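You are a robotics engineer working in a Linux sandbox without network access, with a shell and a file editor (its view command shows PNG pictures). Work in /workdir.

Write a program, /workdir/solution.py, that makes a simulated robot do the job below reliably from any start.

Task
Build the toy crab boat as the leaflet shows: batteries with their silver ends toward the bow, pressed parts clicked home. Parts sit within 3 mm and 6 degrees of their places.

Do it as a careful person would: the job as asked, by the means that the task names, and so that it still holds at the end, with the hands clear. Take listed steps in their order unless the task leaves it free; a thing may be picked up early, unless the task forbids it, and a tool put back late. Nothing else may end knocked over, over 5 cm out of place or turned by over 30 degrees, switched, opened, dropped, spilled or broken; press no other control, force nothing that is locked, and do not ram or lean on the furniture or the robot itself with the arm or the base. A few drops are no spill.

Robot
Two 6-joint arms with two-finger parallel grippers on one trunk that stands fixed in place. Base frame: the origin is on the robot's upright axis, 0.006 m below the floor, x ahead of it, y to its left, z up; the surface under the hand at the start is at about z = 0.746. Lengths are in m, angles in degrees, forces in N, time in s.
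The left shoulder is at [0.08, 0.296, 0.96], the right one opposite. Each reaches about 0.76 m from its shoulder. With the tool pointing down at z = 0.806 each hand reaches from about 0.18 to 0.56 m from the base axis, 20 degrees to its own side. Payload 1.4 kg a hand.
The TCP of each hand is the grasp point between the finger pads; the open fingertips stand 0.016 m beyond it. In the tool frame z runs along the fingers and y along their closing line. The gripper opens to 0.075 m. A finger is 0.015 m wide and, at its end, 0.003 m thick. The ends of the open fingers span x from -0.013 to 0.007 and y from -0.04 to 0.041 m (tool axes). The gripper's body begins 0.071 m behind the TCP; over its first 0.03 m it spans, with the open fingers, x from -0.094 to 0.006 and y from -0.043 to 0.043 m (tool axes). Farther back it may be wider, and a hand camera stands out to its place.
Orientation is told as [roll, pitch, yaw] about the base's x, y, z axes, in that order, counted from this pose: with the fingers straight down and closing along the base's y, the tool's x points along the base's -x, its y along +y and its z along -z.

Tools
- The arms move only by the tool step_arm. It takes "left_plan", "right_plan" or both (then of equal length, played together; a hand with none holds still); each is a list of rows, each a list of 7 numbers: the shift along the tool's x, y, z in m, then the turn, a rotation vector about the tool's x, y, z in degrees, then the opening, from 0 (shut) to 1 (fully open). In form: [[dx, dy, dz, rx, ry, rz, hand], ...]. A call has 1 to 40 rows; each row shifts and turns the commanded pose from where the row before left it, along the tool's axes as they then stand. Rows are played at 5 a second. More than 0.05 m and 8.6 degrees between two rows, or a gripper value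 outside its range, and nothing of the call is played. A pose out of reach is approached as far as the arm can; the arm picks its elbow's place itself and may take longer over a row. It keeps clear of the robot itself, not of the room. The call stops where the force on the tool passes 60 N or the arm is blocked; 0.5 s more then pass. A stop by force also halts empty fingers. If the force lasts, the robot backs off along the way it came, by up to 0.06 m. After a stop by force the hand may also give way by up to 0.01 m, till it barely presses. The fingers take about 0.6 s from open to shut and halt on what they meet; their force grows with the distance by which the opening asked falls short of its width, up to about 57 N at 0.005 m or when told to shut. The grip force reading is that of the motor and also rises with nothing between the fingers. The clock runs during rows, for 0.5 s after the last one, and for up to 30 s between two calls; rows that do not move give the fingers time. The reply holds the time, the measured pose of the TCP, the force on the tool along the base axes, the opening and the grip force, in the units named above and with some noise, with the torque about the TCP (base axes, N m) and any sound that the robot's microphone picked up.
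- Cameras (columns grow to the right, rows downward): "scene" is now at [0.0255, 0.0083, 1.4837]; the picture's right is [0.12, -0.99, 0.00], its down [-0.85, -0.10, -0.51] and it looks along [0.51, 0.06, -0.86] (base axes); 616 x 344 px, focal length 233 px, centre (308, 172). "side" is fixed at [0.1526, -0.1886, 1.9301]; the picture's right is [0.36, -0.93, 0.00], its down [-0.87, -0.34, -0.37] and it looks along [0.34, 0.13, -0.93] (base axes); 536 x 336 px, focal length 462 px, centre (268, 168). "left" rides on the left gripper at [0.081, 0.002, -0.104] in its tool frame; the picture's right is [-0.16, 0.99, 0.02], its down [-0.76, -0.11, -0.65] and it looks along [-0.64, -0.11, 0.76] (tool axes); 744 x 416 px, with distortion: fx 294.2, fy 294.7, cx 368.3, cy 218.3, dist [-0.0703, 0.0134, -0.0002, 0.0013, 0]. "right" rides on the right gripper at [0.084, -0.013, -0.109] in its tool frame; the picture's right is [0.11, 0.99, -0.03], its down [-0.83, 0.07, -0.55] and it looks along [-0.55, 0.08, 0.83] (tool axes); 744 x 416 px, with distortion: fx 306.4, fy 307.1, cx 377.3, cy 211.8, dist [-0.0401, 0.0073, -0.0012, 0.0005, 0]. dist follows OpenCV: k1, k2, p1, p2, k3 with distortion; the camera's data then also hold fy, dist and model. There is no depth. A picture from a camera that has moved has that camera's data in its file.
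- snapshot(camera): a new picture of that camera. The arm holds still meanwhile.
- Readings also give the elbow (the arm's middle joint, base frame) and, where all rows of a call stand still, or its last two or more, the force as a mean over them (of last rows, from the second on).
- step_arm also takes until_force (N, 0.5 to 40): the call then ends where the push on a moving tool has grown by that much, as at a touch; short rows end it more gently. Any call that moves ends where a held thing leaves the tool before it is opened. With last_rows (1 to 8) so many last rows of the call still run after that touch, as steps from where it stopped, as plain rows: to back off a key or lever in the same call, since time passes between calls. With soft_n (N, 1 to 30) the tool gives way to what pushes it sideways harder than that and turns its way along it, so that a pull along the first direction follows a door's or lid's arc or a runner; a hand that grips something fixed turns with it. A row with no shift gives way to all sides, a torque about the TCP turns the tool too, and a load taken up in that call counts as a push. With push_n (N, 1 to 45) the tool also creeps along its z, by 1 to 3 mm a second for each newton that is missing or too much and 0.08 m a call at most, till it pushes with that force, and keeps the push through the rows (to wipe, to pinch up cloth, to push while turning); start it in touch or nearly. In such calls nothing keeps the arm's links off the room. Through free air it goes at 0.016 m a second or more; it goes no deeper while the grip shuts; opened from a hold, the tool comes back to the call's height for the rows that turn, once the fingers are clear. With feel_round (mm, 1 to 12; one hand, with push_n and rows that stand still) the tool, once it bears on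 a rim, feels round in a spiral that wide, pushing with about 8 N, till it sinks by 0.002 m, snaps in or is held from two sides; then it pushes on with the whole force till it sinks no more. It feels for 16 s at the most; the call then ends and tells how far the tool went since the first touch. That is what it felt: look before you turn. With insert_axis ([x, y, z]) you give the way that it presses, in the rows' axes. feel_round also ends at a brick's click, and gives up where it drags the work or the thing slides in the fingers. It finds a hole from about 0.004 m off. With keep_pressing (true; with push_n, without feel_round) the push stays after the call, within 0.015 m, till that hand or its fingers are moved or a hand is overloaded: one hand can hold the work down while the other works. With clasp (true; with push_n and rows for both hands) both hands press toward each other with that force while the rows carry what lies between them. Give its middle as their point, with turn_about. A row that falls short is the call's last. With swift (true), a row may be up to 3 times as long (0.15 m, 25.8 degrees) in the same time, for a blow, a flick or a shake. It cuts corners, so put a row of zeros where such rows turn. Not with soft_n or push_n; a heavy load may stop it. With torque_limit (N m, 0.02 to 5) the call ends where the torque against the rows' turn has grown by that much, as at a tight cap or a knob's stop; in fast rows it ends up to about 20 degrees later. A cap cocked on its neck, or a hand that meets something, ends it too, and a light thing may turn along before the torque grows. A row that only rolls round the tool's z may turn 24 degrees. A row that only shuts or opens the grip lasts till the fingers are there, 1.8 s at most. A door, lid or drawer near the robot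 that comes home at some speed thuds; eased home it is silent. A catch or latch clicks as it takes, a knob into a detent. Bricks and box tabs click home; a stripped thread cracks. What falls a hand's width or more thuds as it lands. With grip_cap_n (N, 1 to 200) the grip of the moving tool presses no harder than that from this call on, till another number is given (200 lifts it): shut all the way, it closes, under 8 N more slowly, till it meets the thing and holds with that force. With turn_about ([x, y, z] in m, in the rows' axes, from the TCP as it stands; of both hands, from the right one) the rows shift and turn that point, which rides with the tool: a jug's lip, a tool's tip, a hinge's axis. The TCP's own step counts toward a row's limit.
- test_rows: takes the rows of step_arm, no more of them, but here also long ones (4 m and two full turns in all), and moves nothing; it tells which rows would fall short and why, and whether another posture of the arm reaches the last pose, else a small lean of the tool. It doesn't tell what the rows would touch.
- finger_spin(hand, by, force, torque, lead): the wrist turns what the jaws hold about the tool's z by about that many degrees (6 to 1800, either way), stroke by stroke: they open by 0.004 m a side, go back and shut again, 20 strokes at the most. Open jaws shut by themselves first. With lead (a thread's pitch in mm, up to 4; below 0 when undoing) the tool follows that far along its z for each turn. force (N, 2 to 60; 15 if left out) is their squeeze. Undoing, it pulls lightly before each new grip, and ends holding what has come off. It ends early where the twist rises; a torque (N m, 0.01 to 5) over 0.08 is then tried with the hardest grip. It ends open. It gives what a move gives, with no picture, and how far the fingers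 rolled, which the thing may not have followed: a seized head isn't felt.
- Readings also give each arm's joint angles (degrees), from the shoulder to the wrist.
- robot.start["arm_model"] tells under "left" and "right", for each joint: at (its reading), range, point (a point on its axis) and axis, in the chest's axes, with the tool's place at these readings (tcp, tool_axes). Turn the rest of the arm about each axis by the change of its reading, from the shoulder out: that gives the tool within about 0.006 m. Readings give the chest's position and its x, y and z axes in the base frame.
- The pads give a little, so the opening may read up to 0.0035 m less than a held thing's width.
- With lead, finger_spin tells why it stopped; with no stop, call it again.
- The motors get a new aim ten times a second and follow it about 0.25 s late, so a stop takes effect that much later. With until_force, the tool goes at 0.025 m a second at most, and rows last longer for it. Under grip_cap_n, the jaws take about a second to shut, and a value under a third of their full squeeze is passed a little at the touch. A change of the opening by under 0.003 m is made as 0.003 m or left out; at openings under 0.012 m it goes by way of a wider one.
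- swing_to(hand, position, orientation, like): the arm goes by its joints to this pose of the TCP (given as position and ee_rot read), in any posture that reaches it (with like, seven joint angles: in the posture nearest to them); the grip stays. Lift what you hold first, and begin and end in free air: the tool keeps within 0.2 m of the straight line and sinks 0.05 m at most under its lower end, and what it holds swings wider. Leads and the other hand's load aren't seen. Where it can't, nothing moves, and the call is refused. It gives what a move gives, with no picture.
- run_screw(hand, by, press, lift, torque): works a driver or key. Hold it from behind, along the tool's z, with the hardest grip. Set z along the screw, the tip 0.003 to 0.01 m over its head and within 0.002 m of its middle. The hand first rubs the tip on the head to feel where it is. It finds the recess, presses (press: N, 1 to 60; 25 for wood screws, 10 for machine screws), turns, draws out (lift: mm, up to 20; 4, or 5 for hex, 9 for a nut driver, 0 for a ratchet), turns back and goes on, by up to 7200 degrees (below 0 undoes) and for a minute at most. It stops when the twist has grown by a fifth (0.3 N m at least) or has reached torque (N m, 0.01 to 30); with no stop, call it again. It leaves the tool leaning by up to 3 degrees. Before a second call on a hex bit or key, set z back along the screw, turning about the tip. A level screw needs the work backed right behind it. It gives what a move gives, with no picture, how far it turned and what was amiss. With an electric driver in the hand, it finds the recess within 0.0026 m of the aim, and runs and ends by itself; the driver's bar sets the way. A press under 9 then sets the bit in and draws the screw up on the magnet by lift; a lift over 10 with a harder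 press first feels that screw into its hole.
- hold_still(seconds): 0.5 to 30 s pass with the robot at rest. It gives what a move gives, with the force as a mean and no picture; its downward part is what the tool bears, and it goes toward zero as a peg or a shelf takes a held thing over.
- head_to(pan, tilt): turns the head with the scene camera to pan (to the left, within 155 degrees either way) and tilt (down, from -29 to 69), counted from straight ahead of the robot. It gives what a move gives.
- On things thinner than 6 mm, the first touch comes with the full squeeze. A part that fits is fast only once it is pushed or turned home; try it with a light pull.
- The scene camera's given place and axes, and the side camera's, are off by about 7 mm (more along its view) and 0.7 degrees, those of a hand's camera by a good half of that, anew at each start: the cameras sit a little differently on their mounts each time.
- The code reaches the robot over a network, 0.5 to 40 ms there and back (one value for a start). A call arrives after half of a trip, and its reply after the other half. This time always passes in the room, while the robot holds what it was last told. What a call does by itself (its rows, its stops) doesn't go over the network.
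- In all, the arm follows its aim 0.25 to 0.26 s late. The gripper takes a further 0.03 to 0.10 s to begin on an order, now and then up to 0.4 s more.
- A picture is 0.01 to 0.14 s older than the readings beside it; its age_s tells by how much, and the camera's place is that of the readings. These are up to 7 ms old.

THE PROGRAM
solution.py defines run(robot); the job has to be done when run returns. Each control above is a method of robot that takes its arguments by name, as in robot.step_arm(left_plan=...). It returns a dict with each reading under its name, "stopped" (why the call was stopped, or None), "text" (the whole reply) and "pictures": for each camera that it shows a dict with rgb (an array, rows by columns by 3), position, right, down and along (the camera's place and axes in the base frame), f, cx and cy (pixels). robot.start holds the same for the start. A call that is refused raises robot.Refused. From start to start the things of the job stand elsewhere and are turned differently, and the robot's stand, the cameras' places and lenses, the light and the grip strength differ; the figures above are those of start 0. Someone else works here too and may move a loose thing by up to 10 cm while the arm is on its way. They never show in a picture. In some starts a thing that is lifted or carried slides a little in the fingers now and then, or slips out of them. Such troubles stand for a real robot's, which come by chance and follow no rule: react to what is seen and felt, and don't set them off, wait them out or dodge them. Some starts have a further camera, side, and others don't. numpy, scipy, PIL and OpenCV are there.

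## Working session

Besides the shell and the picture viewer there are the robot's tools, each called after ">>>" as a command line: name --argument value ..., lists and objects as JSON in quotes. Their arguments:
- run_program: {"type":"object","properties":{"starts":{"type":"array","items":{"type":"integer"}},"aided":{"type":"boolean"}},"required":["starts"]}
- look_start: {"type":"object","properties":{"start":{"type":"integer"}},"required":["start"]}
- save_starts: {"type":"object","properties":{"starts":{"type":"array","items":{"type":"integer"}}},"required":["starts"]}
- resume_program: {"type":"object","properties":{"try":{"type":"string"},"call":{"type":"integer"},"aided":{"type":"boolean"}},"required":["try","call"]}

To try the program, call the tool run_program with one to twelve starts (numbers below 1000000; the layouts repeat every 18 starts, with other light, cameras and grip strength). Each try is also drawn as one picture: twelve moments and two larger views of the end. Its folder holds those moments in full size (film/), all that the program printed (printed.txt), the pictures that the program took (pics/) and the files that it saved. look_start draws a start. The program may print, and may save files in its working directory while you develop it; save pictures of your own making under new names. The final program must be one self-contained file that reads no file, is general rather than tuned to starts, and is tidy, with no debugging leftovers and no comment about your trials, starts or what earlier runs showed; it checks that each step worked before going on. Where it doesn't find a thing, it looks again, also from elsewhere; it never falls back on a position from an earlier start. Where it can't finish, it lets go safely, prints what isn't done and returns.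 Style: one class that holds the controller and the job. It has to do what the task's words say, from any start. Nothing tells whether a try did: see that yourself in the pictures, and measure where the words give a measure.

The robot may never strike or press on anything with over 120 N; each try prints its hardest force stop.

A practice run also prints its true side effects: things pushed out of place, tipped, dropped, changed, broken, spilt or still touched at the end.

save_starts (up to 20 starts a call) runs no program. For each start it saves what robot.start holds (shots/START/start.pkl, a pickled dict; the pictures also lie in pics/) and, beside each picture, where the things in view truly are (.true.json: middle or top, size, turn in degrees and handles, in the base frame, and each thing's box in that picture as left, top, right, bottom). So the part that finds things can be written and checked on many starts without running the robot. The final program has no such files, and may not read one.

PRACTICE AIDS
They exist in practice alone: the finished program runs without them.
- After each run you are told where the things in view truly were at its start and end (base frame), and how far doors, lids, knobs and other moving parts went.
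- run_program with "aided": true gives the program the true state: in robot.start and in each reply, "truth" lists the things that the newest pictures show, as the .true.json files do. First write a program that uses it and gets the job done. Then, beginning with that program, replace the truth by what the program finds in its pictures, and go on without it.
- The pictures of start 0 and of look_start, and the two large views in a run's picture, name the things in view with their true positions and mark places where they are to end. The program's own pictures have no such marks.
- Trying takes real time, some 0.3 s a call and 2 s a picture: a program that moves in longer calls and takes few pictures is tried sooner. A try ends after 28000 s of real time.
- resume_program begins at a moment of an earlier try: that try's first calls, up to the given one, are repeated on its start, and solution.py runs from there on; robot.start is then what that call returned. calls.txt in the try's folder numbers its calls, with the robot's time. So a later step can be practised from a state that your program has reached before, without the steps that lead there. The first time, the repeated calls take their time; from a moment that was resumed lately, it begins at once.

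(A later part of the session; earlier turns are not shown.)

```bash
cd /workdir; ls; ls src dev runs; wc -l src/*; cat build.py; cat dev/det.py
```

```text
build.py
dev
pics
runs
shots
solution.py
src
start0
dev:
__pycache__
base0.py
data.py
design.py
det.py
errfit.py
feas.py
init9.py
initall.py
kin0.py
leaf.py
leaflet.png
lib.py
lv.py
m_base.py
m_fric.py
m_q.py
m_touch.py
meas.py
mont.py
ortho.py
paints.py
plot.py
poses9.pkl
sfm.py
shapefit.py
show9.py
showdet.py
sub.py
tab.py
v.png
v2.png
vis.py
zoom.py

runs:
002_start1
003_start0
004_start9
005_start9
006_start0
007_start9
008_start9
009_start0
009_start1
009_start2
009_start3
010_start0
011_start0
012_start9
013_start0
013_start1
013_start10
013_start11
013_start12
013_start2
013_start3
013_start4
013_start5
013_start6
013_start7
013_start8
014_start13
014_start14
014_start15
014_start16
014_start17
015_start0
015_start1
016_start0
016_start1
017_start0
018_start10

src:
00_head.py
10_arm.py
20_camera.py
30_mesh.py
35_shapes.py
37_robot.py
40_edges.py
45_find.py
50_plan.py
60_control.py
62_look.py
64_handle.py
66_job.py
    97 src/00_head.py
   101 src/10_arm.py
   164 src/20_camera.py
   117 src/30_mesh.py
   208 src/35_shapes.py
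    29 src/37_robot.py
   162 src/40_edges.py
   290 src/45_find.py
   335 src/50_plan.py
   134 src/60_control.py
    62 src/62_look.py
   160 src/64_handle.py
    71 src/66_job.py
  1930 total
import glob,sys
# python3 build.py [dev_main.py] : dev/lib.py always; solution.py = lib (+ dev main)
src='\n\n'.join(open(f).read().rstrip('\n')+'\n' for f in sorted(glob.glob('/workdir/src/*.py'))).replace('\n\n\n    # ---','\n\n    # ---')
open('/workdir/dev/lib.py','w').write(src)
if len(sys.argv)>1:
    extra='' if sys.argv[1]=='final' else '\n\n'+'\n'.join(open(f).read() for f in sys.argv[1:])
    open('/workdir/solution.py','w').write(src+extra)
from vis import *
def relevel(D,L):
    I=inverse(L)
    for v in D.V:
        v.pose=I@v.pose
        for b in v.robot: b.pose=I@b.pose
    for b in D.things: b.pose=I@b.pose
    D.P=carry(I,D.P);D.level=D.level@L
def detect(n):
    D=load(n);t0=time.time();D.V=V=prep(D);D.things=scene=[];D.level=np.eye(4);rng=np.random.default_rng(0);P=D.P
    relevel(D,plane_pose(P[(abs(P[:,0]-520)<230)&(abs(P[:,1]+50)<520)&(abs(P[:,2]-750)<45)],.04))
    for h in SIDE:
        w=table_white([v for v in V if v.hand==h]);o=paint_odds(w)
        for v in V:
            if v.hand==h: v.white,v.odds=w,o
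    D.top=top=find_table_top(V);scene.append(find_leaflet(D.P,rng));s=1.;out='';gs=[]
    for k in('hull','deck','rack'):
        for v in V: index_colours(v,top,scene)
        b=new_thing(k,s);f=find_thing(V,b,open_spots(V,top,scene,top.min(0),(800,top[:,1].max()),12),scene,b.rests[:1],rng,stretch=.06 if k=='hull' else .02 if k=='deck' else 1e-6)
        s*=f.grown;b=new_thing(k,s);b.pose=f.pose;b.f=f;scene.append(b);gs.append(s/D.s)
    relevel(D,plane_pose(np.vstack([carry(b.pose,[[-80,0,0],[80,0,0],[0,30,0],[0,-30,0]]) for b in scene[1:]]),.5));t1=time.time()
    for v in V: index_colours(v,top,scene)
    spots=open_spots(V,top,scene,top.min(0),(850,top[:,1].max()),4);ns=len(spots)
    for ps,k in itertools.product((0,1),list(DESIGNS)[3:]):
      for i in range(1+(k in('creel','battery'))-sum(b.kind==k for b in scene)):
        b=new_thing(k,s);R=b.rests if ps else b.rests[:3 if k=='rudder' else 2] if k in('rudder','mast','red light','green light') else b.rests[:1]
        f=find_thing(V,b,spots,scene,R,rng,(8,24)[ps])
        if not f: out+=' | no %s %d'%(k,ps);continue
        b.pose=f.pose;b.f=f;scene.append(b)
        for v in V: m=silhouette(v,[b]);v.code[m]=3*len(SHADES);v.grain[m]=0
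        spots=spots[cKDTree(carry(b.pose,np.vstack([surface_points(b.mesh,600)[0]*[a,a,1] for a in(1,.6,.2)]))*[1,1,.3]).query(spots)[0]>6]
    _,T,P=pickle.load(open(logdir(n)+'/poses.pkl','rb'))
    for b in scene[1:]:
        e=[(length(carry(inverse(D.level)@p,b.mesh.middle)-carry(b.pose,b.mesh.middle)),apart(inverse(D.level)@p,b.pose@lookalikes(b,2))[1].min()) for k,p in P if k==b.kind]
        if (e and (min(e)[0]>2.5 or min(e)[1]>6)) or b.f.score<.45: out+=' | %s %.2f c%.0f %s'%(b.kind,b.f.score,b.f.colour,np.round(min(e),0) if e else '')
    print(n,'t %.0f %.0f'%(t1-t0,time.time()-t1),'s %.3f %.3f'%tuple(gs[:2]),ns,out,flush=True)
    pickle.dump(Record(white={v.hand:v.white for v in V},s=s,level=D.level,top=top,leaflet=scene[0],P=[(b.kind,b.pose,b.f.score,b.f.colour) for b in scene[1:]]),open(logdir(n)+'/det.pkl','wb'))
if __name__=='__main__':
    cv2.setNumThreads(1)
    for n in sys.argv[1:]: detect(n)
```

```bash
cd /workdir; cat src/00_head.py src/10_arm.py src/20_camera.py
```

```text
"""Builds the toy crab boat as its leaflet shows.

Lengths are in millimetres and angles in degrees, except where the robot is spoken to.
A pose is a 4 x 4 matrix; most helpers also take stacks of poses.
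"""
import itertools
from types import SimpleNamespace as Record

import cv2
import numpy as np
from scipy import ndimage, sparse
from scipy.sparse.csgraph import connected_components
from scipy.spatial import ConvexHull, cKDTree
from scipy.spatial.transform import Rotation

X, Y, Z = np.eye(3)


# ---------------------------------------------------------------- poses

def pose(rot=np.eye(3), at=(0, 0, 0)):
    rot, at = np.asarray(rot, float), np.asarray(at, float)
    out = np.zeros(np.broadcast_shapes(rot.shape[:-2], at.shape[:-1]) + (4, 4))
    out[..., :3, :3], out[..., :3, 3], out[..., 3, 3] = rot, at, 1
    return out


def shift(x=0.0, y=0.0, z=0.0):
    return pose(at=np.stack(np.broadcast_arrays(x, y, z), -1))


def skew(v):
    out = np.zeros(np.shape(v)[:-1] + (3, 3))
    out[..., 0, 1], out[..., 0, 2], out[..., 1, 2] = -v[..., 2], v[..., 1], -v[..., 0]
    return out - out.swapaxes(-1, -2)


def turn(axis, degrees):
    k, a = skew(np.asarray(axis, float)), np.radians(np.asarray(degrees, float))[..., None, None]
    return pose(np.eye(3) + np.sin(a) * k + (1 - np.cos(a)) * (k @ k))


def inverse(t):
    rot = t[..., :3, :3].swapaxes(-1, -2)
    return pose(rot, -(rot @ t[..., :3, 3:])[..., 0])


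def carry(t, points):
    """Points (n x 3, or a single one) as each of the poses places them."""
    points = np.asarray(points, float)
    if points.ndim == 1:
        return t[..., :3, :3] @ points + t[..., :3, 3]
    return points @ t[..., :3, :3].swapaxes(-1, -2) + t[..., None, :3, 3]


def nudge(six):
    """The pose of a shift and a rotation vector (radians)."""
    six = np.asarray(six, float)
    return pose(Rotation.from_rotvec(six[..., 3:]).as_matrix(), six[..., :3])


def six_of(t):
    """The inverse of nudge."""
    spin = Rotation.from_matrix(t[..., :3, :3].reshape(-1, 3, 3)).as_rotvec()
    return np.concatenate([t[..., :3, 3], spin.reshape(t.shape[:-2] + (3,))], -1)


def length(v):
    return np.sqrt(np.einsum("...i,...i", v, v))


def unit(v):
    v = np.asarray(v, float)
    return v / np.maximum(length(v), 1e-12)[..., None]


def dot(a, b):
    return np.einsum("...i,...i", a, b)


def angle(a, b):
    return np.degrees(np.arccos(np.clip(dot(unit(a), unit(b)), -1, 1)))


def apart(a, b):
    """Distance and angle between poses."""
    trace = np.einsum("...ij,...ij", a[..., :3, :3], b[..., :3, :3])
    return length(a[..., :3, 3] - b[..., :3, 3]), np.degrees(np.arccos(np.clip((trace - 1) / 2, -1, 1)))


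def heading(v):
    return np.degrees(np.arctan2(v[..., 1], v[..., 0]))


def pairs(a, b):
    """Every product of a pose of the first stack with one of the second."""
    return (np.reshape(a, (-1, 1, 4, 4)) @ np.reshape(b, (1, -1, 4, 4))).reshape(-1, 4, 4)
# ---------------------------------------------------------------- the arms

SIDE = {"left": 1, "right": -1}
OTHER = {"left": "right", "right": "left"}
JOINT_AXES = np.array([Z, Y, Y, Y, X, Z])
JOINT_ZEROS = (0, 0, -90, -90, 0, 0)
LINKS = ((0, 0, 0), (20, 0, 0), (0, 0, 264), (245, 0, 60), (0, 0, -74), (0, 0, 0))
TOOL = pose(np.diag([-1.0, 1.0, -1.0]), (-44, 0, -166.3))
JOINT_LOW = np.array([-110, -60, 26, -86, -84, -116])
JOINT_HIGH = np.array([110, 115, 168, 86, 84, 116])
STIFFNESS = np.radians([80, 80, 80, 10, 10, 10])  # N m for a degree
FRICTION = np.array([[.37, .47, .34, .64, .62, .58], [0, .098, .13, .5, .8, 0], [0, -.02, -.03, 0, -.3, 0]])


def arm_root(hand):
    return shift(60, 300 * SIDE[hand], 960)


def mirrored(hand, joints):
    """A posture of the left arm, for either arm."""
    s = SIDE[hand]
    return np.asarray(joints, float) * [s, 1, 1, 1, s, s]


def arm_frames(root, joints):
    """Poses of the six joints and, last, of the tool."""
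    joints = np.asarray(joints, float)
    frame, frames = root, []
    for j in range(6):
        step = turn(JOINT_AXES[j], joints[..., j] + JOINT_ZEROS[j])
        step[..., :3, 3] = LINKS[j]
        frame = frame @ step
        frames.append(frame)
    return np.stack(frames + [frame @ TOOL], -3)


def tool_pose(root, joints):
    return arm_frames(root, joints)[..., 6, :, :]


def joint_lines(frames):
    """A point on each joint's axis, and the axis."""
    return frames[..., :6, :3, 3], (frames[..., :6, :3, :3] @ JOINT_AXES[:, :, None])[..., 0]


def jacobian(frames, point):
    """Shift of a point and turn (radians) for a degree of each joint."""
    at, axes = joint_lines(frames)
    return np.radians(np.concatenate([np.cross(axes, point[..., None, :] - at), axes], -1)).swapaxes(-1, -2)


def gravity_torque(frames):
    """What the arm's own weight asks of each joint, in N m."""
    at, axes = joint_lines(frames)
    middles = [(at[..., j, :] + at[..., j + 1, :]) / 2 for j in (1, 2, 3, 4)]
    middles.append(carry(frames[..., 5, :, :], (0, 0, -70)))
    torque = np.zeros(at.shape[:-1])
    for link, (mass, middle) in enumerate(zip((1.4, 1.0, 0.45, 0.4, 0.6), middles), 1):
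        torque += dot(np.cross(middle[..., None, :] - at, -0.0098 * mass * Z), axes) * (np.arange(6) <= link)
    return torque


def friction_lead(joints, way):
    """How far the motors' aim has to be ahead of joints that are to slide this way (1, 0 or -1 for each)."""
    torque = gravity_torque(arm_frames(np.eye(4), joints))
    return way * (FRICTION[0] + FRICTION[1] * abs(torque)) + FRICTION[2] * torque


def solve_arm(root, tool):
    """The joint angles that give a tool pose; the elbow is straight where it is out of reach."""
    tool = inverse(root) @ tool
    x, z = tool[..., :3, 0], tool[..., :3, 2]
    wrist = tool[..., :3, 3] - 166.3 * z - 44 * x
    yaw = np.arctan2(wrist[..., 1], wrist[..., 0])
    c, s = np.cos(yaw), np.sin(yaw)
    pitch = np.arctan2(-z[..., 0] * c - z[..., 1] * s, -z[..., 2])
    roll = np.arcsin(np.clip(z[..., 1] * c - z[..., 0] * s, -1, 1))
    out = length(wrist[..., :2]) + 74 * np.sin(pitch) - 20
    up = wrist[..., 2] + 74 * np.cos(pitch)
    upper, fore = 264, np.hypot(245, 60)
    bend = np.arccos(np.clip((out ** 2 + up ** 2 - upper ** 2 - fore ** 2) / (2 * upper * fore), -1, 1))
    shoulder = np.arctan2(out, up) - np.arctan2(fore * np.sin(bend), upper + fore * np.cos(bend))
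    elbow = bend + np.arctan2(60, 245)
    ahead = np.stack([np.cos(pitch) * c, np.cos(pitch) * s, -np.sin(pitch)], -1)
    spin = np.arctan2(dot(x, np.cross(z, ahead)), -dot(x, ahead))
    return np.degrees(np.stack([yaw, shoulder, elbow, pitch - shoulder - elbow + np.pi, roll, spin], -1))


def joint_room(joints):
    """How far the tightest joint is from its limit."""
    return np.minimum(joints - JOINT_LOW, JOINT_HIGH - joints).min(-1)


def in_steps(postures, far, turned):
    """The way from the first posture through the others, in steps that shift and turn the tool by at most so much."""
    way = []
    for one, two in zip(postures, postures[1:]):
        tools = tool_pose(np.eye(4), np.linspace(one, two, 9))
        shifts, turns = apart(tools[:-1], tools[1:])
        way.append(np.linspace(one, two, int(8 * max(shifts.max() / far, turns.max() / turned)) + 2)[1:])
    return np.vstack(way)
# ---------------------------------------------------------------- cameras

def camera_pose(picture):
    u, _, v = np.linalg.svd(np.stack([picture["right"], picture["down"], picture["along"]], 1))
    return pose(u @ v, 1000 * np.array(picture["position"]))


def new_view(picture):
    """A picture with its lens and the pose that the robot gives for it."""
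    return Record(rgb=np.ascontiguousarray(picture["rgb"], np.uint8), pose=camera_pose(picture),
                  focal=np.array([picture["f"], picture.get("fy", picture["f"])], float),
                  centre=np.array([picture["cx"], picture["cy"]], float) - 0.5,
                  dist=np.array(picture.get("dist", np.zeros(5)), float))


def to_pixels(view, local):
    """Where points, given in the camera's axes, show in its picture."""
    flat = np.clip(local[..., :2] / np.maximum(local[..., 2:], 1e-3), -3, 3)
    x, y = flat[..., 0], flat[..., 1]
    k1, k2, p1, p2, _ = view.dist
    r2 = x * x + y * y
    near = np.minimum(r2, 3.0)
    grow = 1 + near * (k1 + k2 * near)
    return np.stack([x * grow + 2 * p1 * x * y + p2 * (r2 + 2 * x * x),
                     y * grow + 2 * p2 * x * y + p1 * (r2 + 2 * y * y)], -1) * view.focal + view.centre


def to_rays(view, pixels):
    """Directions of pixels in the camera's axes, at a depth of one."""
    lens = np.array([[view.focal[0], 0, view.centre[0]], [0, view.focal[1], view.centre[1]], [0, 0, 1]])
    flat = cv2.undistortPointsIter(np.array(pixels, float).reshape(-1, 1, 2), lens, view.dist, None, None,
                                   (cv2.TERM_CRITERIA_COUNT, 12, 0)).reshape(-1, 2)
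    return np.c_[flat, np.ones(len(flat))]


def in_picture(view, pixels, border=2):
    rows, columns = view.rgb.shape[:2]
    return ((pixels >= border) & (pixels <= (columns - 1 - border, rows - 1 - border))).all(-1)


def sample(image, pixels):
    """The image's values between its pixels."""
    flat = np.reshape(pixels, (-1, 2))
    block = np.zeros((len(flat) // 256 + 1, 256, 2), np.float32)
    block.reshape(-1, 2)[:len(flat)] = flat
    out = cv2.remap(image, block, None, cv2.INTER_LINEAR, borderMode=cv2.BORDER_REPLICATE)
    return out.reshape((-1,) + image.shape[2:])[:len(flat)].reshape(pixels.shape[:-1] + image.shape[2:])


# ---------------------------------------------------------------- calibration

# The faults of an arm's readings, six numbers a row: the joints' offsets, their sag for each N m,
# their play, the camera's misplacement on its bracket, and the arm's on the trunk.
FAULT_MEAN = np.array([[0, 0, 0, 0, 0, 0], [0, .05, .03, .42, .95, .3], [-.18, -.07, -.045, -.08, -.045, -.08],
                       [0, 0, 0, 0, 0, 0], [0, 0, 0, 0, 0, 0]])
FAULT_SPREAD = np.array([[1.2, 1.2, .8, .8, 2.2, 2], [.01, .025, .04, .12, .3, .1], [.04, .03, .03, .03, .03, .03],
                         [2.5, 2.5, 5, .008, .008, .008], [1.5, 1.5, 1.5, .002, .002, .002]])
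WRIST_PLAY = np.array([0, 0, 0, .07, .11, 0])


def true_joints(joints, lean, faults):
    """Where the links stand when the motors read joints and lag their aim to the side given by lean."""
    torque = gravity_torque(arm_frames(np.eye(4), joints))
    return joints + faults[0] + faults[1] * torque + faults[2] * lean + WRIST_PLAY * np.tanh(torque / .03)


def find_marks(view, mask):
    """Distinct spots of a picture: their rays and descriptors."""
    sift = cv2.SIFT_create(1200, contrastThreshold=0.02, enable_precise_upscale=True)
    spots, words = sift.detectAndCompute(view.rgb, mask)
    if len(spots) < 20:
        return np.zeros((0, 3)), np.zeros((0, 128), np.float32)
    return to_rays(view, [spot.pt for spot in spots]), np.sqrt(words / words.sum(1, keepdims=True))


def match_marks(one, two, turned):
    """Indices of the marks that two pictures share; turned is about the rotation between the cameras."""
    if not (len(one[0]) and len(two[0])):
        return []
    like = one[1] @ two[1].T
    rows, best = np.arange(len(like)), like.argmax(1)
    first = like[rows, best]
    mutual = first >= like.max(0)[best]
    like[rows, best] = 0
    rows = rows[mutual & (1 - first < 0.55 * (1 - like.max(1)))]
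    if len(rows) < 15:
        return []
    essential, good = cv2.findEssentialMat(one[0][rows, :2], two[0][best[rows], :2], np.eye(3),
                                           cv2.USAC_FAST, 0.999, 1 / 300)
    if good is None or good.sum() < 14:
        return []
    if min(apart(pose(rot), turned)[1] for rot in cv2.decomposeEssentialMat(essential[:3])[:2]) > 16:
        return []
    rows = rows[good.ravel() > 0]
    return zip(rows, best[rows])


def track_marks(views, marks):
    """Marks seen in three pictures or more: for each sighting the picture, the mark's number and the ray."""
    first = np.cumsum([0] + [len(rays) for rays, _ in marks])
    links = np.array([(first[i] + a, first[j] + b) for i, j in itertools.combinations(range(len(views)), 2)
                      for a, b in match_marks(marks[i], marks[j], inverse(views[j].pose) @ views[i].pose)])
    graph = sparse.coo_matrix((np.ones(len(links)), links.reshape(-1, 2).T), (first[-1], first[-1]))
    track = connected_components(graph, directed=False)[1]
    picture = np.repeat(np.arange(len(views)), np.diff(first))
    sightings = np.bincount(track)
    pictures = np.bincount(np.unique(np.c_[track, picture], axis=0)[:, 0])
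    keep = ((sightings >= 3) & (sightings == pictures))[track]
    return picture[keep], np.unique(track[keep], return_inverse=True)[1], np.vstack([m[0] for m in marks])[keep]


def triangulate(cameras, track, rays):
    way, origin = unit((cameras[:, :3, :3] @ rays[..., None])[..., 0]), cameras[:, :3, 3]
    across = np.eye(3) * (1 + 1e-5) - way[:, :, None] * way[:, None]
    normal, known = np.zeros((track.max() + 1, 3, 3)), np.zeros((track.max() + 1, 3, 1))
    np.add.at(normal, track, across)
    np.add.at(known, track, across @ (origin + 1000 * way)[..., None])
    points = np.linalg.solve(normal, known)[..., 0]
    behind = dot(points[track] - origin, way) < 40
    points[track[behind]] = (origin + 1500 * way)[behind]
    return points


def bundle_adjust(views, sightings, predict):
    """Both arms' faults, from marks seen in many pictures; predict(faults) gives the cameras' poses.

    Also gives the pose of each picture, the marks' places and the share of sightings that fit."""
    picture, track, rays = sightings
    count, marks = len(views), track.max() + 1
    mean, spread = np.tile(FAULT_MEAN.ravel(), 2), np.tile(FAULT_SPREAD.ravel(), 2)
    slack = np.ravel([[.3] * 3 + [.0011] * 3 if view.hand else [8] * 3 + [.013] * 3 for view in views])
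    faults, cameras, blocks = mean.copy(), predict(mean), np.arange(len(rays) + 1)
    for step, blur in enumerate([30] * 5 + [10] * 5 + [3] * 5 + [1] * 5 + [.5] * 6):
        if step % 5 == 0:
            points = triangulate(cameras[picture], track, rays) if blur > .5 else points
            back = inverse(predict(faults))
            effect = np.array([six_of(back @ predict(faults + d)).ravel() * 1e4 for d in 1e-4 * np.eye(len(mean))]).T
        back = inverse(cameras)[picture]
        local = carry(back, points[track][:, None])[:, 0]
        depth = np.maximum(local[:, 2:], 20)
        miss = 300 * (local[:, :2] / depth - rays[:, :2])
        weight = (local[:, 2] > 20) / np.hypot(blur, length(miss))
        lens = np.concatenate([np.eye(2) / depth[..., None], -(local[:, :2] / depth ** 2)[..., None]], 2)
        lens *= 300 * weight[:, None, None]
        by_point = lens @ back[:, :3, :3]
        a = sparse.bsr_matrix((np.concatenate([-lens, lens @ skew(local)], 2), picture, blocks),
                              shape=(2 * len(rays), 6 * count))
        b = sparse.bsr_matrix((by_point, track, blocks), shape=(2 * len(rays), 3 * marks))
        own = np.tile(np.eye(3) * (3e-6 if blur < 3 else 3e-7), (marks, 1, 1))
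        np.add.at(own, track, by_point.swapaxes(1, 2) @ by_point)
        own = sparse.bsr_matrix((np.linalg.inv(own), np.arange(marks), np.arange(marks + 1)))
        error, mixed = (miss * weight[:, None]).ravel(), a.T @ b
        astray = six_of(inverse(predict(faults)) @ cameras).ravel() / slack
        trust = np.repeat(1 / np.sqrt(1 + length(astray.reshape(-1, 6)) ** 2 / 50), 6)
        tie = np.hstack([np.eye(6 * count), -effect]) * (trust / slack)[:, None]
        normal = tie.T @ tie + np.diag(np.r_[np.zeros(6 * count), spread ** -2])
        slope = tie.T @ (astray * trust) + np.r_[a.T @ error - mixed @ (own @ (b.T @ error)),
                                                 (faults - mean) / spread ** 2]
        normal[:6 * count, :6 * count] += (a.T @ a - mixed @ own @ mixed.T).toarray()
        change = -np.linalg.solve(normal, slope)
        points = points - (own @ (b.T @ error + mixed.T @ change[:6 * count])).reshape(-1, 3)
        cameras, faults = cameras @ nudge(change[:6 * count].reshape(-1, 6)), faults + change[6 * count:]
    fits = length(miss) < 1
    return faults.reshape(2, -1, 6), cameras, points[np.bincount(track, fits) >= 3], fits.mean()
```

```bash
cd /workdir/dev; sed -i "s/ c%.0f %s'%(b.kind,b.f.score,b.f.colour,/ %s'%(b.kind,b.f.score,/; s/b.f.score,b.f.colour) for b/b.f.score,0) for b/" det.py; python3 ../build.py; (python3 det.py 2 7 0 1 3 4 5 6 8 > /tmp/d1.txt 2>&1 & python3 det.py 9 14 10 11 12 13 15 16 17 > /tmp/d2.txt 2>&1 &) ; cd ..; cat src/30_mesh.py src/35_shapes.py src/37_robot.py
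```

```text
# ---------------------------------------------------------------- meshes

PAINTS = {
    "any": (0, 0, 0, 9, 9, 9),
    "robot": (0, 0, 0, 9, 9, 9),
    "table": (-0.18, 0.004, 0.007, 0.21, 0.02, 0.015),
    "wood": (-0.32, 0.078, 0.13, 0.36, 0.063, 0.015),
    "brown": (-0.89, 0.1, 0.109, 0.53, 0.081, 0.015),
    "slipway": (-0.98, 0.087, 0.129, 0.51, 0.04, 0.023),
    "spar": (-0.67, 0.125, 0.16, 0.34, 0.063, 0.015),
    "blue": (-1.04, 0.045, 0.017, 0.36, 0.044, 0.044),
    "oxide": (-0.88, 0.257, 0.151, 0.42, 0.097, 0.017),
    "black": (-1.22, 0.092, 0.115, 0.52, 0.12, 0.032),
    "white": (-0.0, 0.018, 0.019, 0.3, 0.038, 0.015),
    "shade": (-0.57, 0.02, 0.039, 0.35, 0.02, 0.015),
    "steel": (-0.32, 0.006, 0.004, 0.38, 0.02, 0.015),
    "lead": (-0.68, 0.007, 0.002, 0.43, 0.02, 0.015),
    "brass": (-0.53, 0.065, 0.183, 0.46, 0.083, 0.041),
    "red": (-0.65, 0.322, 0.169, 0.28, 0.089, 0.022),
    "cell": (-1.05, -0.136, 0.042, 0.42, 0.05, 0.016),
    "green": (-0.7, -0.116, 0.042, 0.27, 0.043, 0.015),
    "net": (-0.85, 0.218, 0.205, 0.38, 0.068, 0.021),
    "orange": (-0.34, 0.186, 0.144, 0.38, 0.19, 0.015),
    "yellow": (-0.59, 0.108, 0.216, 0.25, 0.05, 0.018),
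    "rope": (-0.13, 0.033, 0.087, 0.22, 0.033, 0.015),
    "glass": (-1.17, -0.007, -0.004, 0.52, 0.031, 0.016),
    "red lamp": (-0.66, 0.403, 0.204, 0.23, 0.098, 0.029),
    "green lamp": (-0.65, -0.26, 0.077, 0.29, 0.064, 0.02),
}
PAINT = {name: number for number, name in enumerate(PAINTS)}
ALONG_X, ALONG_Y = turn(Y, 90), turn(X, 90)


def loft(rings, paints, at=np.eye(4), hollow=False):
    """A skin over rings of corners, capped at both ends or, if hollow, closed from the last ring to the first.

    There is one paint for all, one for each band, or one for each facet."""
    rings = np.array(rings, float)
    count, size = rings.shape[:2]
    here = np.arange(count * size).reshape(count, size)
    ahead, bands = np.roll(here, -1, 1), count if hollow else count - 1
    a, b, c, d = here[:bands], ahead[:bands], np.roll(ahead, -1, 0)[:bands], np.roll(here, -1, 0)[:bands]
    paints = np.vectorize(PAINT.get)(paints)
    paints = np.broadcast_to(paints[:, None] if paints.ndim == 1 else paints, a.shape)
    faces, colours = [np.stack([a, b, c], -1), np.stack([a, c, d], -1)], [paints, paints]
    if not hollow:
        hub = np.full(size, count * size)
        faces += [np.stack([hub, ahead[0], here[0]], -1)[None], np.stack([hub + 1, here[-1], ahead[-1]], -1)[None]]
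        colours += [paints[:1], paints[-1:]]
    corners = np.vstack([*rings, rings[0].mean(0), rings[-1].mean(0)])
    return carry(at, corners), np.vstack(faces).reshape(-1, 3), np.vstack(colours).ravel()


def oblong(long, wide, z):
    return [(a * long / 2, b * wide / 2, z) for a, b in ((1, 1), (-1, 1), (-1, -1), (1, -1))]


def block(paint, x, y, long, wide, low, high):
    return loft([oblong(long, wide, low), oblong(long, wide, high)], paint, shift(x, y))


def fence(paint, x, long, wide, wall, low, high):
    inner = long - 2 * wall, wide - 2 * wall
    return loft([oblong(long, wide, low), oblong(long, wide, high), oblong(*inner, high), oblong(*inner, low)],
                paint, shift(x), hollow=True)


def lathe(paints, profile, at=np.eye(4), hollow=False, facets=24):
    a = np.arange(facets) * 2 * np.pi / facets
    circle = np.c_[np.cos(a), np.sin(a), 0 * a] / np.sinc(1 / facets)
    return loft([radius * circle + z * Z for radius, z in profile], paints, at, hollow)


def rod(paint, radius, low, high, at=np.eye(4)):
    return lathe(paint, [(radius, low), (radius, high)], at, facets=24 if radius > 5 else 12)


def peg(paint, x, y, radius, low, high, chamfer):
    return lathe(paint, [(radius, low), (radius, high - chamfer), (radius - chamfer, high)], shift(x, y), facets=16)


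def slab(paint, outline, low, high, at=np.eye(4), hub=None):
    """A plate; where its outline is notched, hub is a point from which all of the outline is in sight."""
    corners, faces, paints = loft([[(x, y, z) for x, y in outline] for z in (low, high)], paint)
    if hub:
        corners[-2:, :2] = hub
    return carry(at, corners), faces, paints


def mesh_of(solids, scale=1.0):
    """Joins solids, and lists their edges with the faces on either side."""
    first = np.cumsum([0] + [len(solid[0]) for solid in solids])
    corners = scale * np.vstack([solid[0] for solid in solids])
    faces = np.vstack([solid[1] + offset for solid, offset in zip(solids, first)])
    paints = np.concatenate([solid[2] for solid in solids])
    a, b, c = corners[faces.T]
    doubled = np.cross(b - a, c - a)
    normals = unit(doubled)
    sides = np.sort(np.stack([faces, np.roll(faces, -1, 1)], -1).reshape(-1, 2), 1)
    order = np.lexsort(sides.T)
    left, right = order[::2] // 3, order[1::2] // 3
    marked = (dot(normals[left], normals[right]) < 0.6) | (paints[left] != paints[right])
    kept = marked | (dot(normals[left], normals[right]) < 0.99999)
    middle = (corners.min(0) + corners.max(0)) / 2
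    return Record(corners=corners, faces=faces, paints=paints, normals=normals, areas=length(doubled) / 2,
                  edges=sides[order[::2]][kept], beside=np.c_[left, right][kept], marked=marked[kept],
                  middle=middle, radius=length(corners - middle).max())


def surface_points(mesh, count):
    """Points spread evenly over a mesh, and the faces that they lie on."""
    run = np.cumsum(mesh.areas)
    steps = (np.arange(count) + 0.5) * run[-1] / count
    face = np.searchsorted(run, steps)
    a, b, c = mesh.corners[mesh.faces[face].T]
    out, round_about = np.sqrt((run[face] - steps) / mesh.areas[face])[:, None], np.arange(count)[:, None] * 0.618034 % 1
    return a + out * (b - a + round_about * (c - b)), face
# ---------------------------------------------------------------- the kit, at its nominal size

# Every shape has x toward the bow and z up, as it sits in the finished boat.
STATIONS = np.array([-180, -140, -100, -60, -20, 20, 50, 80, 110, 135, 155, 170, 180])
BEAM = np.array([46.0, 53.0, 55.5, 57.7, 57.6, 57.2, 54.8, 50.9, 43.2, 34.0, 23.3, 12.3, 2.3])


def waterline(z, breadth=1, inset=0, stern=-180, stem=180):
    x = stern + (STATIONS + 180) * (stem - stern) / 360
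    port = np.stack(np.broadcast_arrays(x, np.maximum(BEAM * breadth - inset, 0.3), z), 1)
    return np.vstack([port * (1, -1, 1), port[::-1]])


def hull_shape():
    floor, rim, stern, inside, wall = 25.5, 69.4, -180.1, -175.8, 3.9
    shell = [waterline(20, 0.632, 0, stern, 138), waterline(35.6, 0.885, 0, stern, 156.0),
             waterline(rim, 1.004, 0, stern, 179.6), waterline(rim, 1, wall, inside, 177.3),
             waterline(40, 9 / 10, wall, inside, 158), waterline(floor, 2 / 3, wall, inside, 140)]
    wide, slot, tall, bed, thick, kerb, high = 10.2, 7.4, 36.6, 29.1, 2.8, 2.6, 30.4
    saddle = [(0, floor), (wide, floor), (wide, tall), (slot, tall), (slot, bed), (0, bed)]
    post, pin, span, plate, contact, tab = 5.4, 2.7, 17.0, 26.8, 9.2, 40.6
    cells = (-66.2, -6.1)
    return [loft(shell, ["oxide", "blue", "wood", "wood", "wood"]),
            fence("black", -122.2, 36.5, 30.4, kerb, floor, high), fence("wood", 58.0, 60.2, 30.2, kerb, floor, high),
            *[slab("black", saddle, -thick, thick, shift(x + end) @ turn(Z, a) @ ALONG_Y, (9, floor + 1))
              for x in cells for end in (-span, span) for a in (90, -90)],
            *[block("steel", x + end, 0, 3 / 2, contact, floor, tab) for x in cells for end in (-plate, plate)],
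            *[solid for x in (-165.4, 145.1) for solid in (rod("wood", post, floor, rim, shift(x)),
                                                           peg("wood", x, 0, pin, rim, 77, 1))],
            peg("brass", -190.5, 0, 2.8, 40, 59.2, 1), block("brass", -188, 0, 16, 13.6, 35.7, 40.4),
            block("slipway", -17.7, 0, 344.9, 129.4, 0, 8.2), block("slipway", -177.8, 0, 12.1, 66.3, 8, 22.0),
            *[block("steel", -10.0, y, 23.7, 26.3, 0, 3.8) for y in (-78.6, 77.6)]]


def deck_shape():
    top, wall = 4.2, 2.8
    rail = np.interp(STATIONS, (-180, -20, 50, 110, 155, 180), (11.3, 11.3, 12.3, 16.0, 19.5, 21.9))
    tray = [waterline(0), waterline(top), waterline(rail), waterline(rail, 1, wall, wall - 180, 176),
            waterline(top, 1, wall, wall - 180, 176), waterline(top, 1, wall + 1, wall - 179, 173)]
    long, wide, frame, high = 35.3, 45.2, 2.2, 9.6
    foot, head, tall, notch, out, thick = 10.7, 7.8, 24.0, 17.1, 21.0, 2.3
    cheek = [(0, top), (foot, top), (head, tall), (4.1, tall), (2.7, notch), (0, notch)]
    return [loft(tray, ["brown", "white", "brown", "white", "wood"]),
            *[fence("black", x, long, wide, frame, top, high) for x in (-136.3, -96.2)],
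            fence("white", -54.1, 32.3, 38.4, 3.2, top, 11.0),
            *[slab("black", cheek, -thick, thick, shift(-13.1, y) @ turn(Z, a) @ ALONG_Y, (6, top + 4))
              for y in (-out, out) for a in (0, 180)],
            block("wood", 46.1, 0, 49.4, 43.2, top, 17.3), peg("brown", 94.1, 0, 2.9, top, 16.2, 1),
            rod("brown", 6.4, top, 19.3, shift(124.2)),
            *[rod("brown", 3.2, 1, top + 1 / 20, shift(x)) for x in (-165.3, 145.1)]]


def rack_shape():
    top, out = 6.2, 25.1
    post = shift(78.7, -24.6)
    return [block("wood", 0, 0, 200, 90, 0, top), rod("wood", 2.4, top, 15.7, shift(75.2, 25.1)),
            rod("wood", 5.4, top, 32.6, post), rod("wood", 3.3, top, 50, post),
            *[solid for x in (-82.3, -48.3) for y in (-out, out) for solid in (
                block("wood", x, y, 6, 15, top, 9), *[block("wood", x, y + d, 6, 3, top, 17.9) for d in (-9, 9)])],
            *[block("wood", x, 0, 3.8, 36.1, top, 9.2) for x in (-2.4, 20.4)]]


def ballast_shape():
    return [block("lead", 0, 0, 53.6, 23.6, 0, 15.3)]


def motor_shape():
    wide, tall, end, axle = 22.8, 17.0, 14.5, shift(z=9) @ ALONG_X
    a = np.radians([b + c for b in (0, 90, 180, 270) for c in (0, 45, 90)])
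    casing = [np.repeat(oblong(tall - 4, wide - 4, x), 3, 0) + r * np.c_[np.cos(a), np.sin(a), 0 * a]
              for x, r in ((-end, 1), (1 - end, 2), (7.0, 2), (end - 1, 2), (end, 1))]
    return [loft(casing, ["steel", "steel", "red", "red"], axle),
            rod("steel", 1, -22, -14, axle), rod("brass", 2.6, -27, -20.4, axle)]


def battery_shape():
    radius, end = 6.8, 24.2
    return [lathe(["cell", "steel"], [(radius, -end), (radius, 9.3), (radius, end)], ALONG_X)]


def rudder_shape():
    radius, bore, foot, thick, aft, crown, fore = 6.7, 3.0, 18.3, 1.8, -35.8, 40.1, -9.0
    blade = [(-30.8, 0), (fore, 0), (fore, 20), (-6, 20), (-6, crown), (-16.0, crown), (aft, 22.0), (aft, 4.1)]
    return [lathe("oxide", [(radius, foot), (radius, 42), (bore, 42), (bore, foot)], hollow=True),
            slab("oxide", blade, -thick, thick, ALONG_Y)]


def creel_shape():
    base, half, spring, top, end, hoop, band = 4, 15.0, 10.5, 26.7, 19.2, 6.0, 1.2
    arch = [(half * np.cos(a), spring + (top - spring) * np.sin(a)) for a in np.linspace(0, np.pi, 11)]
    ribs = np.array([hoop - band, hoop + band, end - 2 * band, end - 1 / 10, end])
    rings = [[(x, z, y) for x, z in [(half, base), *arch, (-half, base)]] for y in np.r_[-ribs[::-1], ribs]]
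    return [block("brown", 0, 0, 28.9, 38.9, 0, base), loft(rings, ["net", "black"] * 4 + ["net"], ALONG_Y)]


def drum_shape():
    flange, inner, outer = 10.7, 14.5, 17.8
    return [rod("rope", 8.7, -inner, inner, ALONG_Y), rod("brass", 2.4, -26, 26, ALONG_Y),
            rod("brass", flange, inner, outer, ALONG_Y), rod("brass", flange, -outer, -inner, ALONG_Y)]


def hatch_shape():
    under, top = 5.7, 8.3
    return [block("green", 0, 0, 25, 31, 0, under), block("green", 0, 0, 34.1, 40.0, under, top),
            rod("brass", 5.8, top, 18.9)]


def mast_shape():
    foot = 7.9
    return [lathe("spar", [(foot, 0), (foot, 14.9), (3.7, 18), (2.7, 125)]),
            rod("spar", 1.8, -26, 26, shift(z=97.4) @ ALONG_Y),
            lathe("white", [(2, 124), (4.2, 127), (4.1, 130), (2, 133)], facets=12)]


def ring_shape():
    a = np.arange(12) * np.pi / 6
    radius, half = 12.5, 5.1
    return [lathe([(["orange"] * 3 + ["white"] * 3) * 4],
                  np.c_[radius + 5.0 * np.cos(a), half + half * np.sin(a)], hollow=True)]


def wheelhouse_shape():
    long, wide, sill, lintel = 56.2, 50.2, 24.6, 35.3
    return [fence(["white", "white", "shade", "white"], 0, long, wide, 3.3, 0, 41.8),
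            *[block("glass", long / 2, y, 1, 10.7, sill, lintel) for y in (-14.5, 0, 14.5)],
            *[block("glass", 13.5, y, 18.3, 1, sill, lintel) for y in (-wide / 2, wide / 2)],
            *[block("brown", -13.0, y, 15.5, 1, 3.5, 34.5) for y in (-wide / 2, wide / 2)]]


def roof_shape():
    under, top = 6.5, 10.2
    return [block("red", 0, 0, 49, 43, 0, under), block("red", 0, 0, 65.5, 55.5, under, top),
            rod("wood", 5.7, top, 22.2, shift(-16.1)),
            *[peg("brass", 20.1, y, 2.1, top, 18.5, 1 / 2) for y in (-18.0, 18.0)]]


def light_shape(paint):
    radius, glass, base = 6.6, 6.3, 3.9
    return [rod("black", radius, 0, base), lathe(paint, [(glass, base), (glass, 13.6), (2.8, 16.5)])]


def stack_shape():
    radius, bore, top = 10.7, 6.2, 35.0
    return [lathe(["yellow", "black", "black", "black", "yellow"],
                  [(radius, 0), (radius, 26.3), (radius, top), (bore, top), (bore, 0)], hollow=True)]


def twofold(axis, height=0):
    return shift(z=height) @ turn(axis, [0, 180]) @ shift(z=-height)


def design(solids, twins=np.eye(4)[None], axis=None):
    """A kind of thing: its shape, the turns that leave it looking the same, and the axis of a round one."""
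    return Record(solids=solids, twins=twins, axis=axis)


DESIGNS = {
    "hull": design(hull_shape()),
    "deck": design(deck_shape()),
    "rack": design(rack_shape()),
    "roof": design(roof_shape()),
    "wheelhouse": design(wheelhouse_shape()),
    "creel": design(creel_shape(), twofold(Z)),
    "hatch": design(hatch_shape(), twofold(Z)),
    "ballast": design(ballast_shape(), pairs(twofold(X, 7.8), twofold(Z))),
    "battery": design(battery_shape(), axis=X),
    "ring": design(ring_shape(), twofold(X, 5), Z),
    "rudder": design(rudder_shape()),
    "stack": design(stack_shape(), axis=Z),
    "drum": design(drum_shape(), twofold(Z), Y),
    "motor": design(motor_shape(), twofold(X, 9)),
    "mast": design(mast_shape(), twofold(Z)),
    "red light": design(light_shape("red lamp"), axis=Z),
    "green light": design(light_shape("green lamp"), axis=Z),
}


def new_thing(kind, scale):
    made = DESIGNS[kind]
    twins = pose(made.twins[:, :3, :3], scale * made.twins[:, :3, 3])
    thing = Record(kind=kind, mesh=mesh_of(made.solids, scale), twins=twins, axis=made.axis, pose=None,
                   sure=True, fitted=False, clicked=False)
    thing.rests = resting_poses(thing)
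    return thing


def lookalikes(thing, step):
    """All turns that leave a thing looking the same, for a round one in steps of so many degrees."""
    return thing.twins if thing.axis is None else pairs(thing.twins, turn(thing.axis, np.arange(0, 360, step)))


def resting_poses(thing):
    """The ways in which a thing can lie on a level top, with its middle over the origin; the upright way first."""
    corners = thing.mesh.corners
    a, b, c = corners[thing.mesh.faces.T]
    volumes = dot(a, np.cross(b, c))
    centre = volumes @ (a + b + c) / 4 / volumes.sum()
    planes = ConvexHull(corners - centre).equations
    feet = -planes[:, :3] * planes[:, 3:]
    steady = -planes[(feet @ planes[:, :3].T + planes[:, 3]).max(1) < 1e-6, :3]
    ups, turns = [Z], lookalikes(thing, 10)[:, :3, :3]
    for way in (Y, -Y, X, -X, -Z):
        up = steady[(steady @ way).argmax()]
        if angle(up, way) < 25 and angle((turns @ up)[:, None], np.array(ups)).min() > 35:
            ups.append(up)
    rests = np.array([pose(Rotation.align_vectors([Z], [up])[0].as_matrix()) for up in ups])
    middles = carry(rests, thing.mesh.middle)
    return shift(-middles[:, 0], -middles[:, 1], -carry(rests, corners)[..., 2].min(1)) @ rests
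# ---------------------------------------------------------------- the robot's own shape

# Sections of a finger: z, its two ends along x, and its inner and outer face beyond half the opening.
FINGER = np.array([(-58, -94, 6.3, 2.8, 23), (-50, -76, 6.3, 2.5, 22), (-40, -57, 6.3, 1.8, 19),
                   (-30, -44, 6.3, 1.2, 14.5), (-20, -34, 6.3, .7, 10), (-10, -25, 6.3, .4, 6),
                   (0, -18, 6.3, .2, 4.2), (10, -11, 5.5, 0, 2.5), (15.5, -6, 3, 0, 1.2)])


def finger_shape(side, margin):
    rings = [[(x, side * y, z + margin) for x, y in ((fore + margin, outer + margin), (aft - margin, outer + margin),
                                                     (aft - margin, inner), (fore + margin, inner))][::side]
             for z, aft, fore, inner, outer in FINGER]
    return [loft(rings, "robot")]


FINGER_MESHES = {side: mesh_of(finger_shape(side, 0.8)) for side in (1, -1)}
PALM_MESH = mesh_of([block("robot", -44, 0, 106, 132, -95, -56), block("robot", -44, 0, 80, 80, -230, -95),
                     block("robot", 30, 0, 100, 24, -135, -112)])
CAMERA_MESH = mesh_of([block("robot", 0, 0, 44, 44, -34, 4)])
LINK_MESHES = {j: mesh_of([rod("robot", 58, -50, length(np.array(LINKS[j + 1])) + 50,
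                               turn(Y, np.degrees(np.arctan2(LINKS[j + 1][0], LINKS[j + 1][2]))))]) for j in (1, 2, 3)}


def arm_bodies(frames, opening, mount, own):
    """What of an arm can hide things from a camera, which may be its own."""
    bodies = [(PALM_MESH, frames[6])] + [(FINGER_MESHES[s], frames[6] @ shift(y=s * opening / 2)) for s in (1, -1)]
    if not own:
        bodies += [(CAMERA_MESH, frames[6] @ mount)] + [(LINK_MESHES[j], frames[j]) for j in LINK_MESHES]
    return [Record(mesh=mesh, pose=place) for mesh, place in bodies]
```

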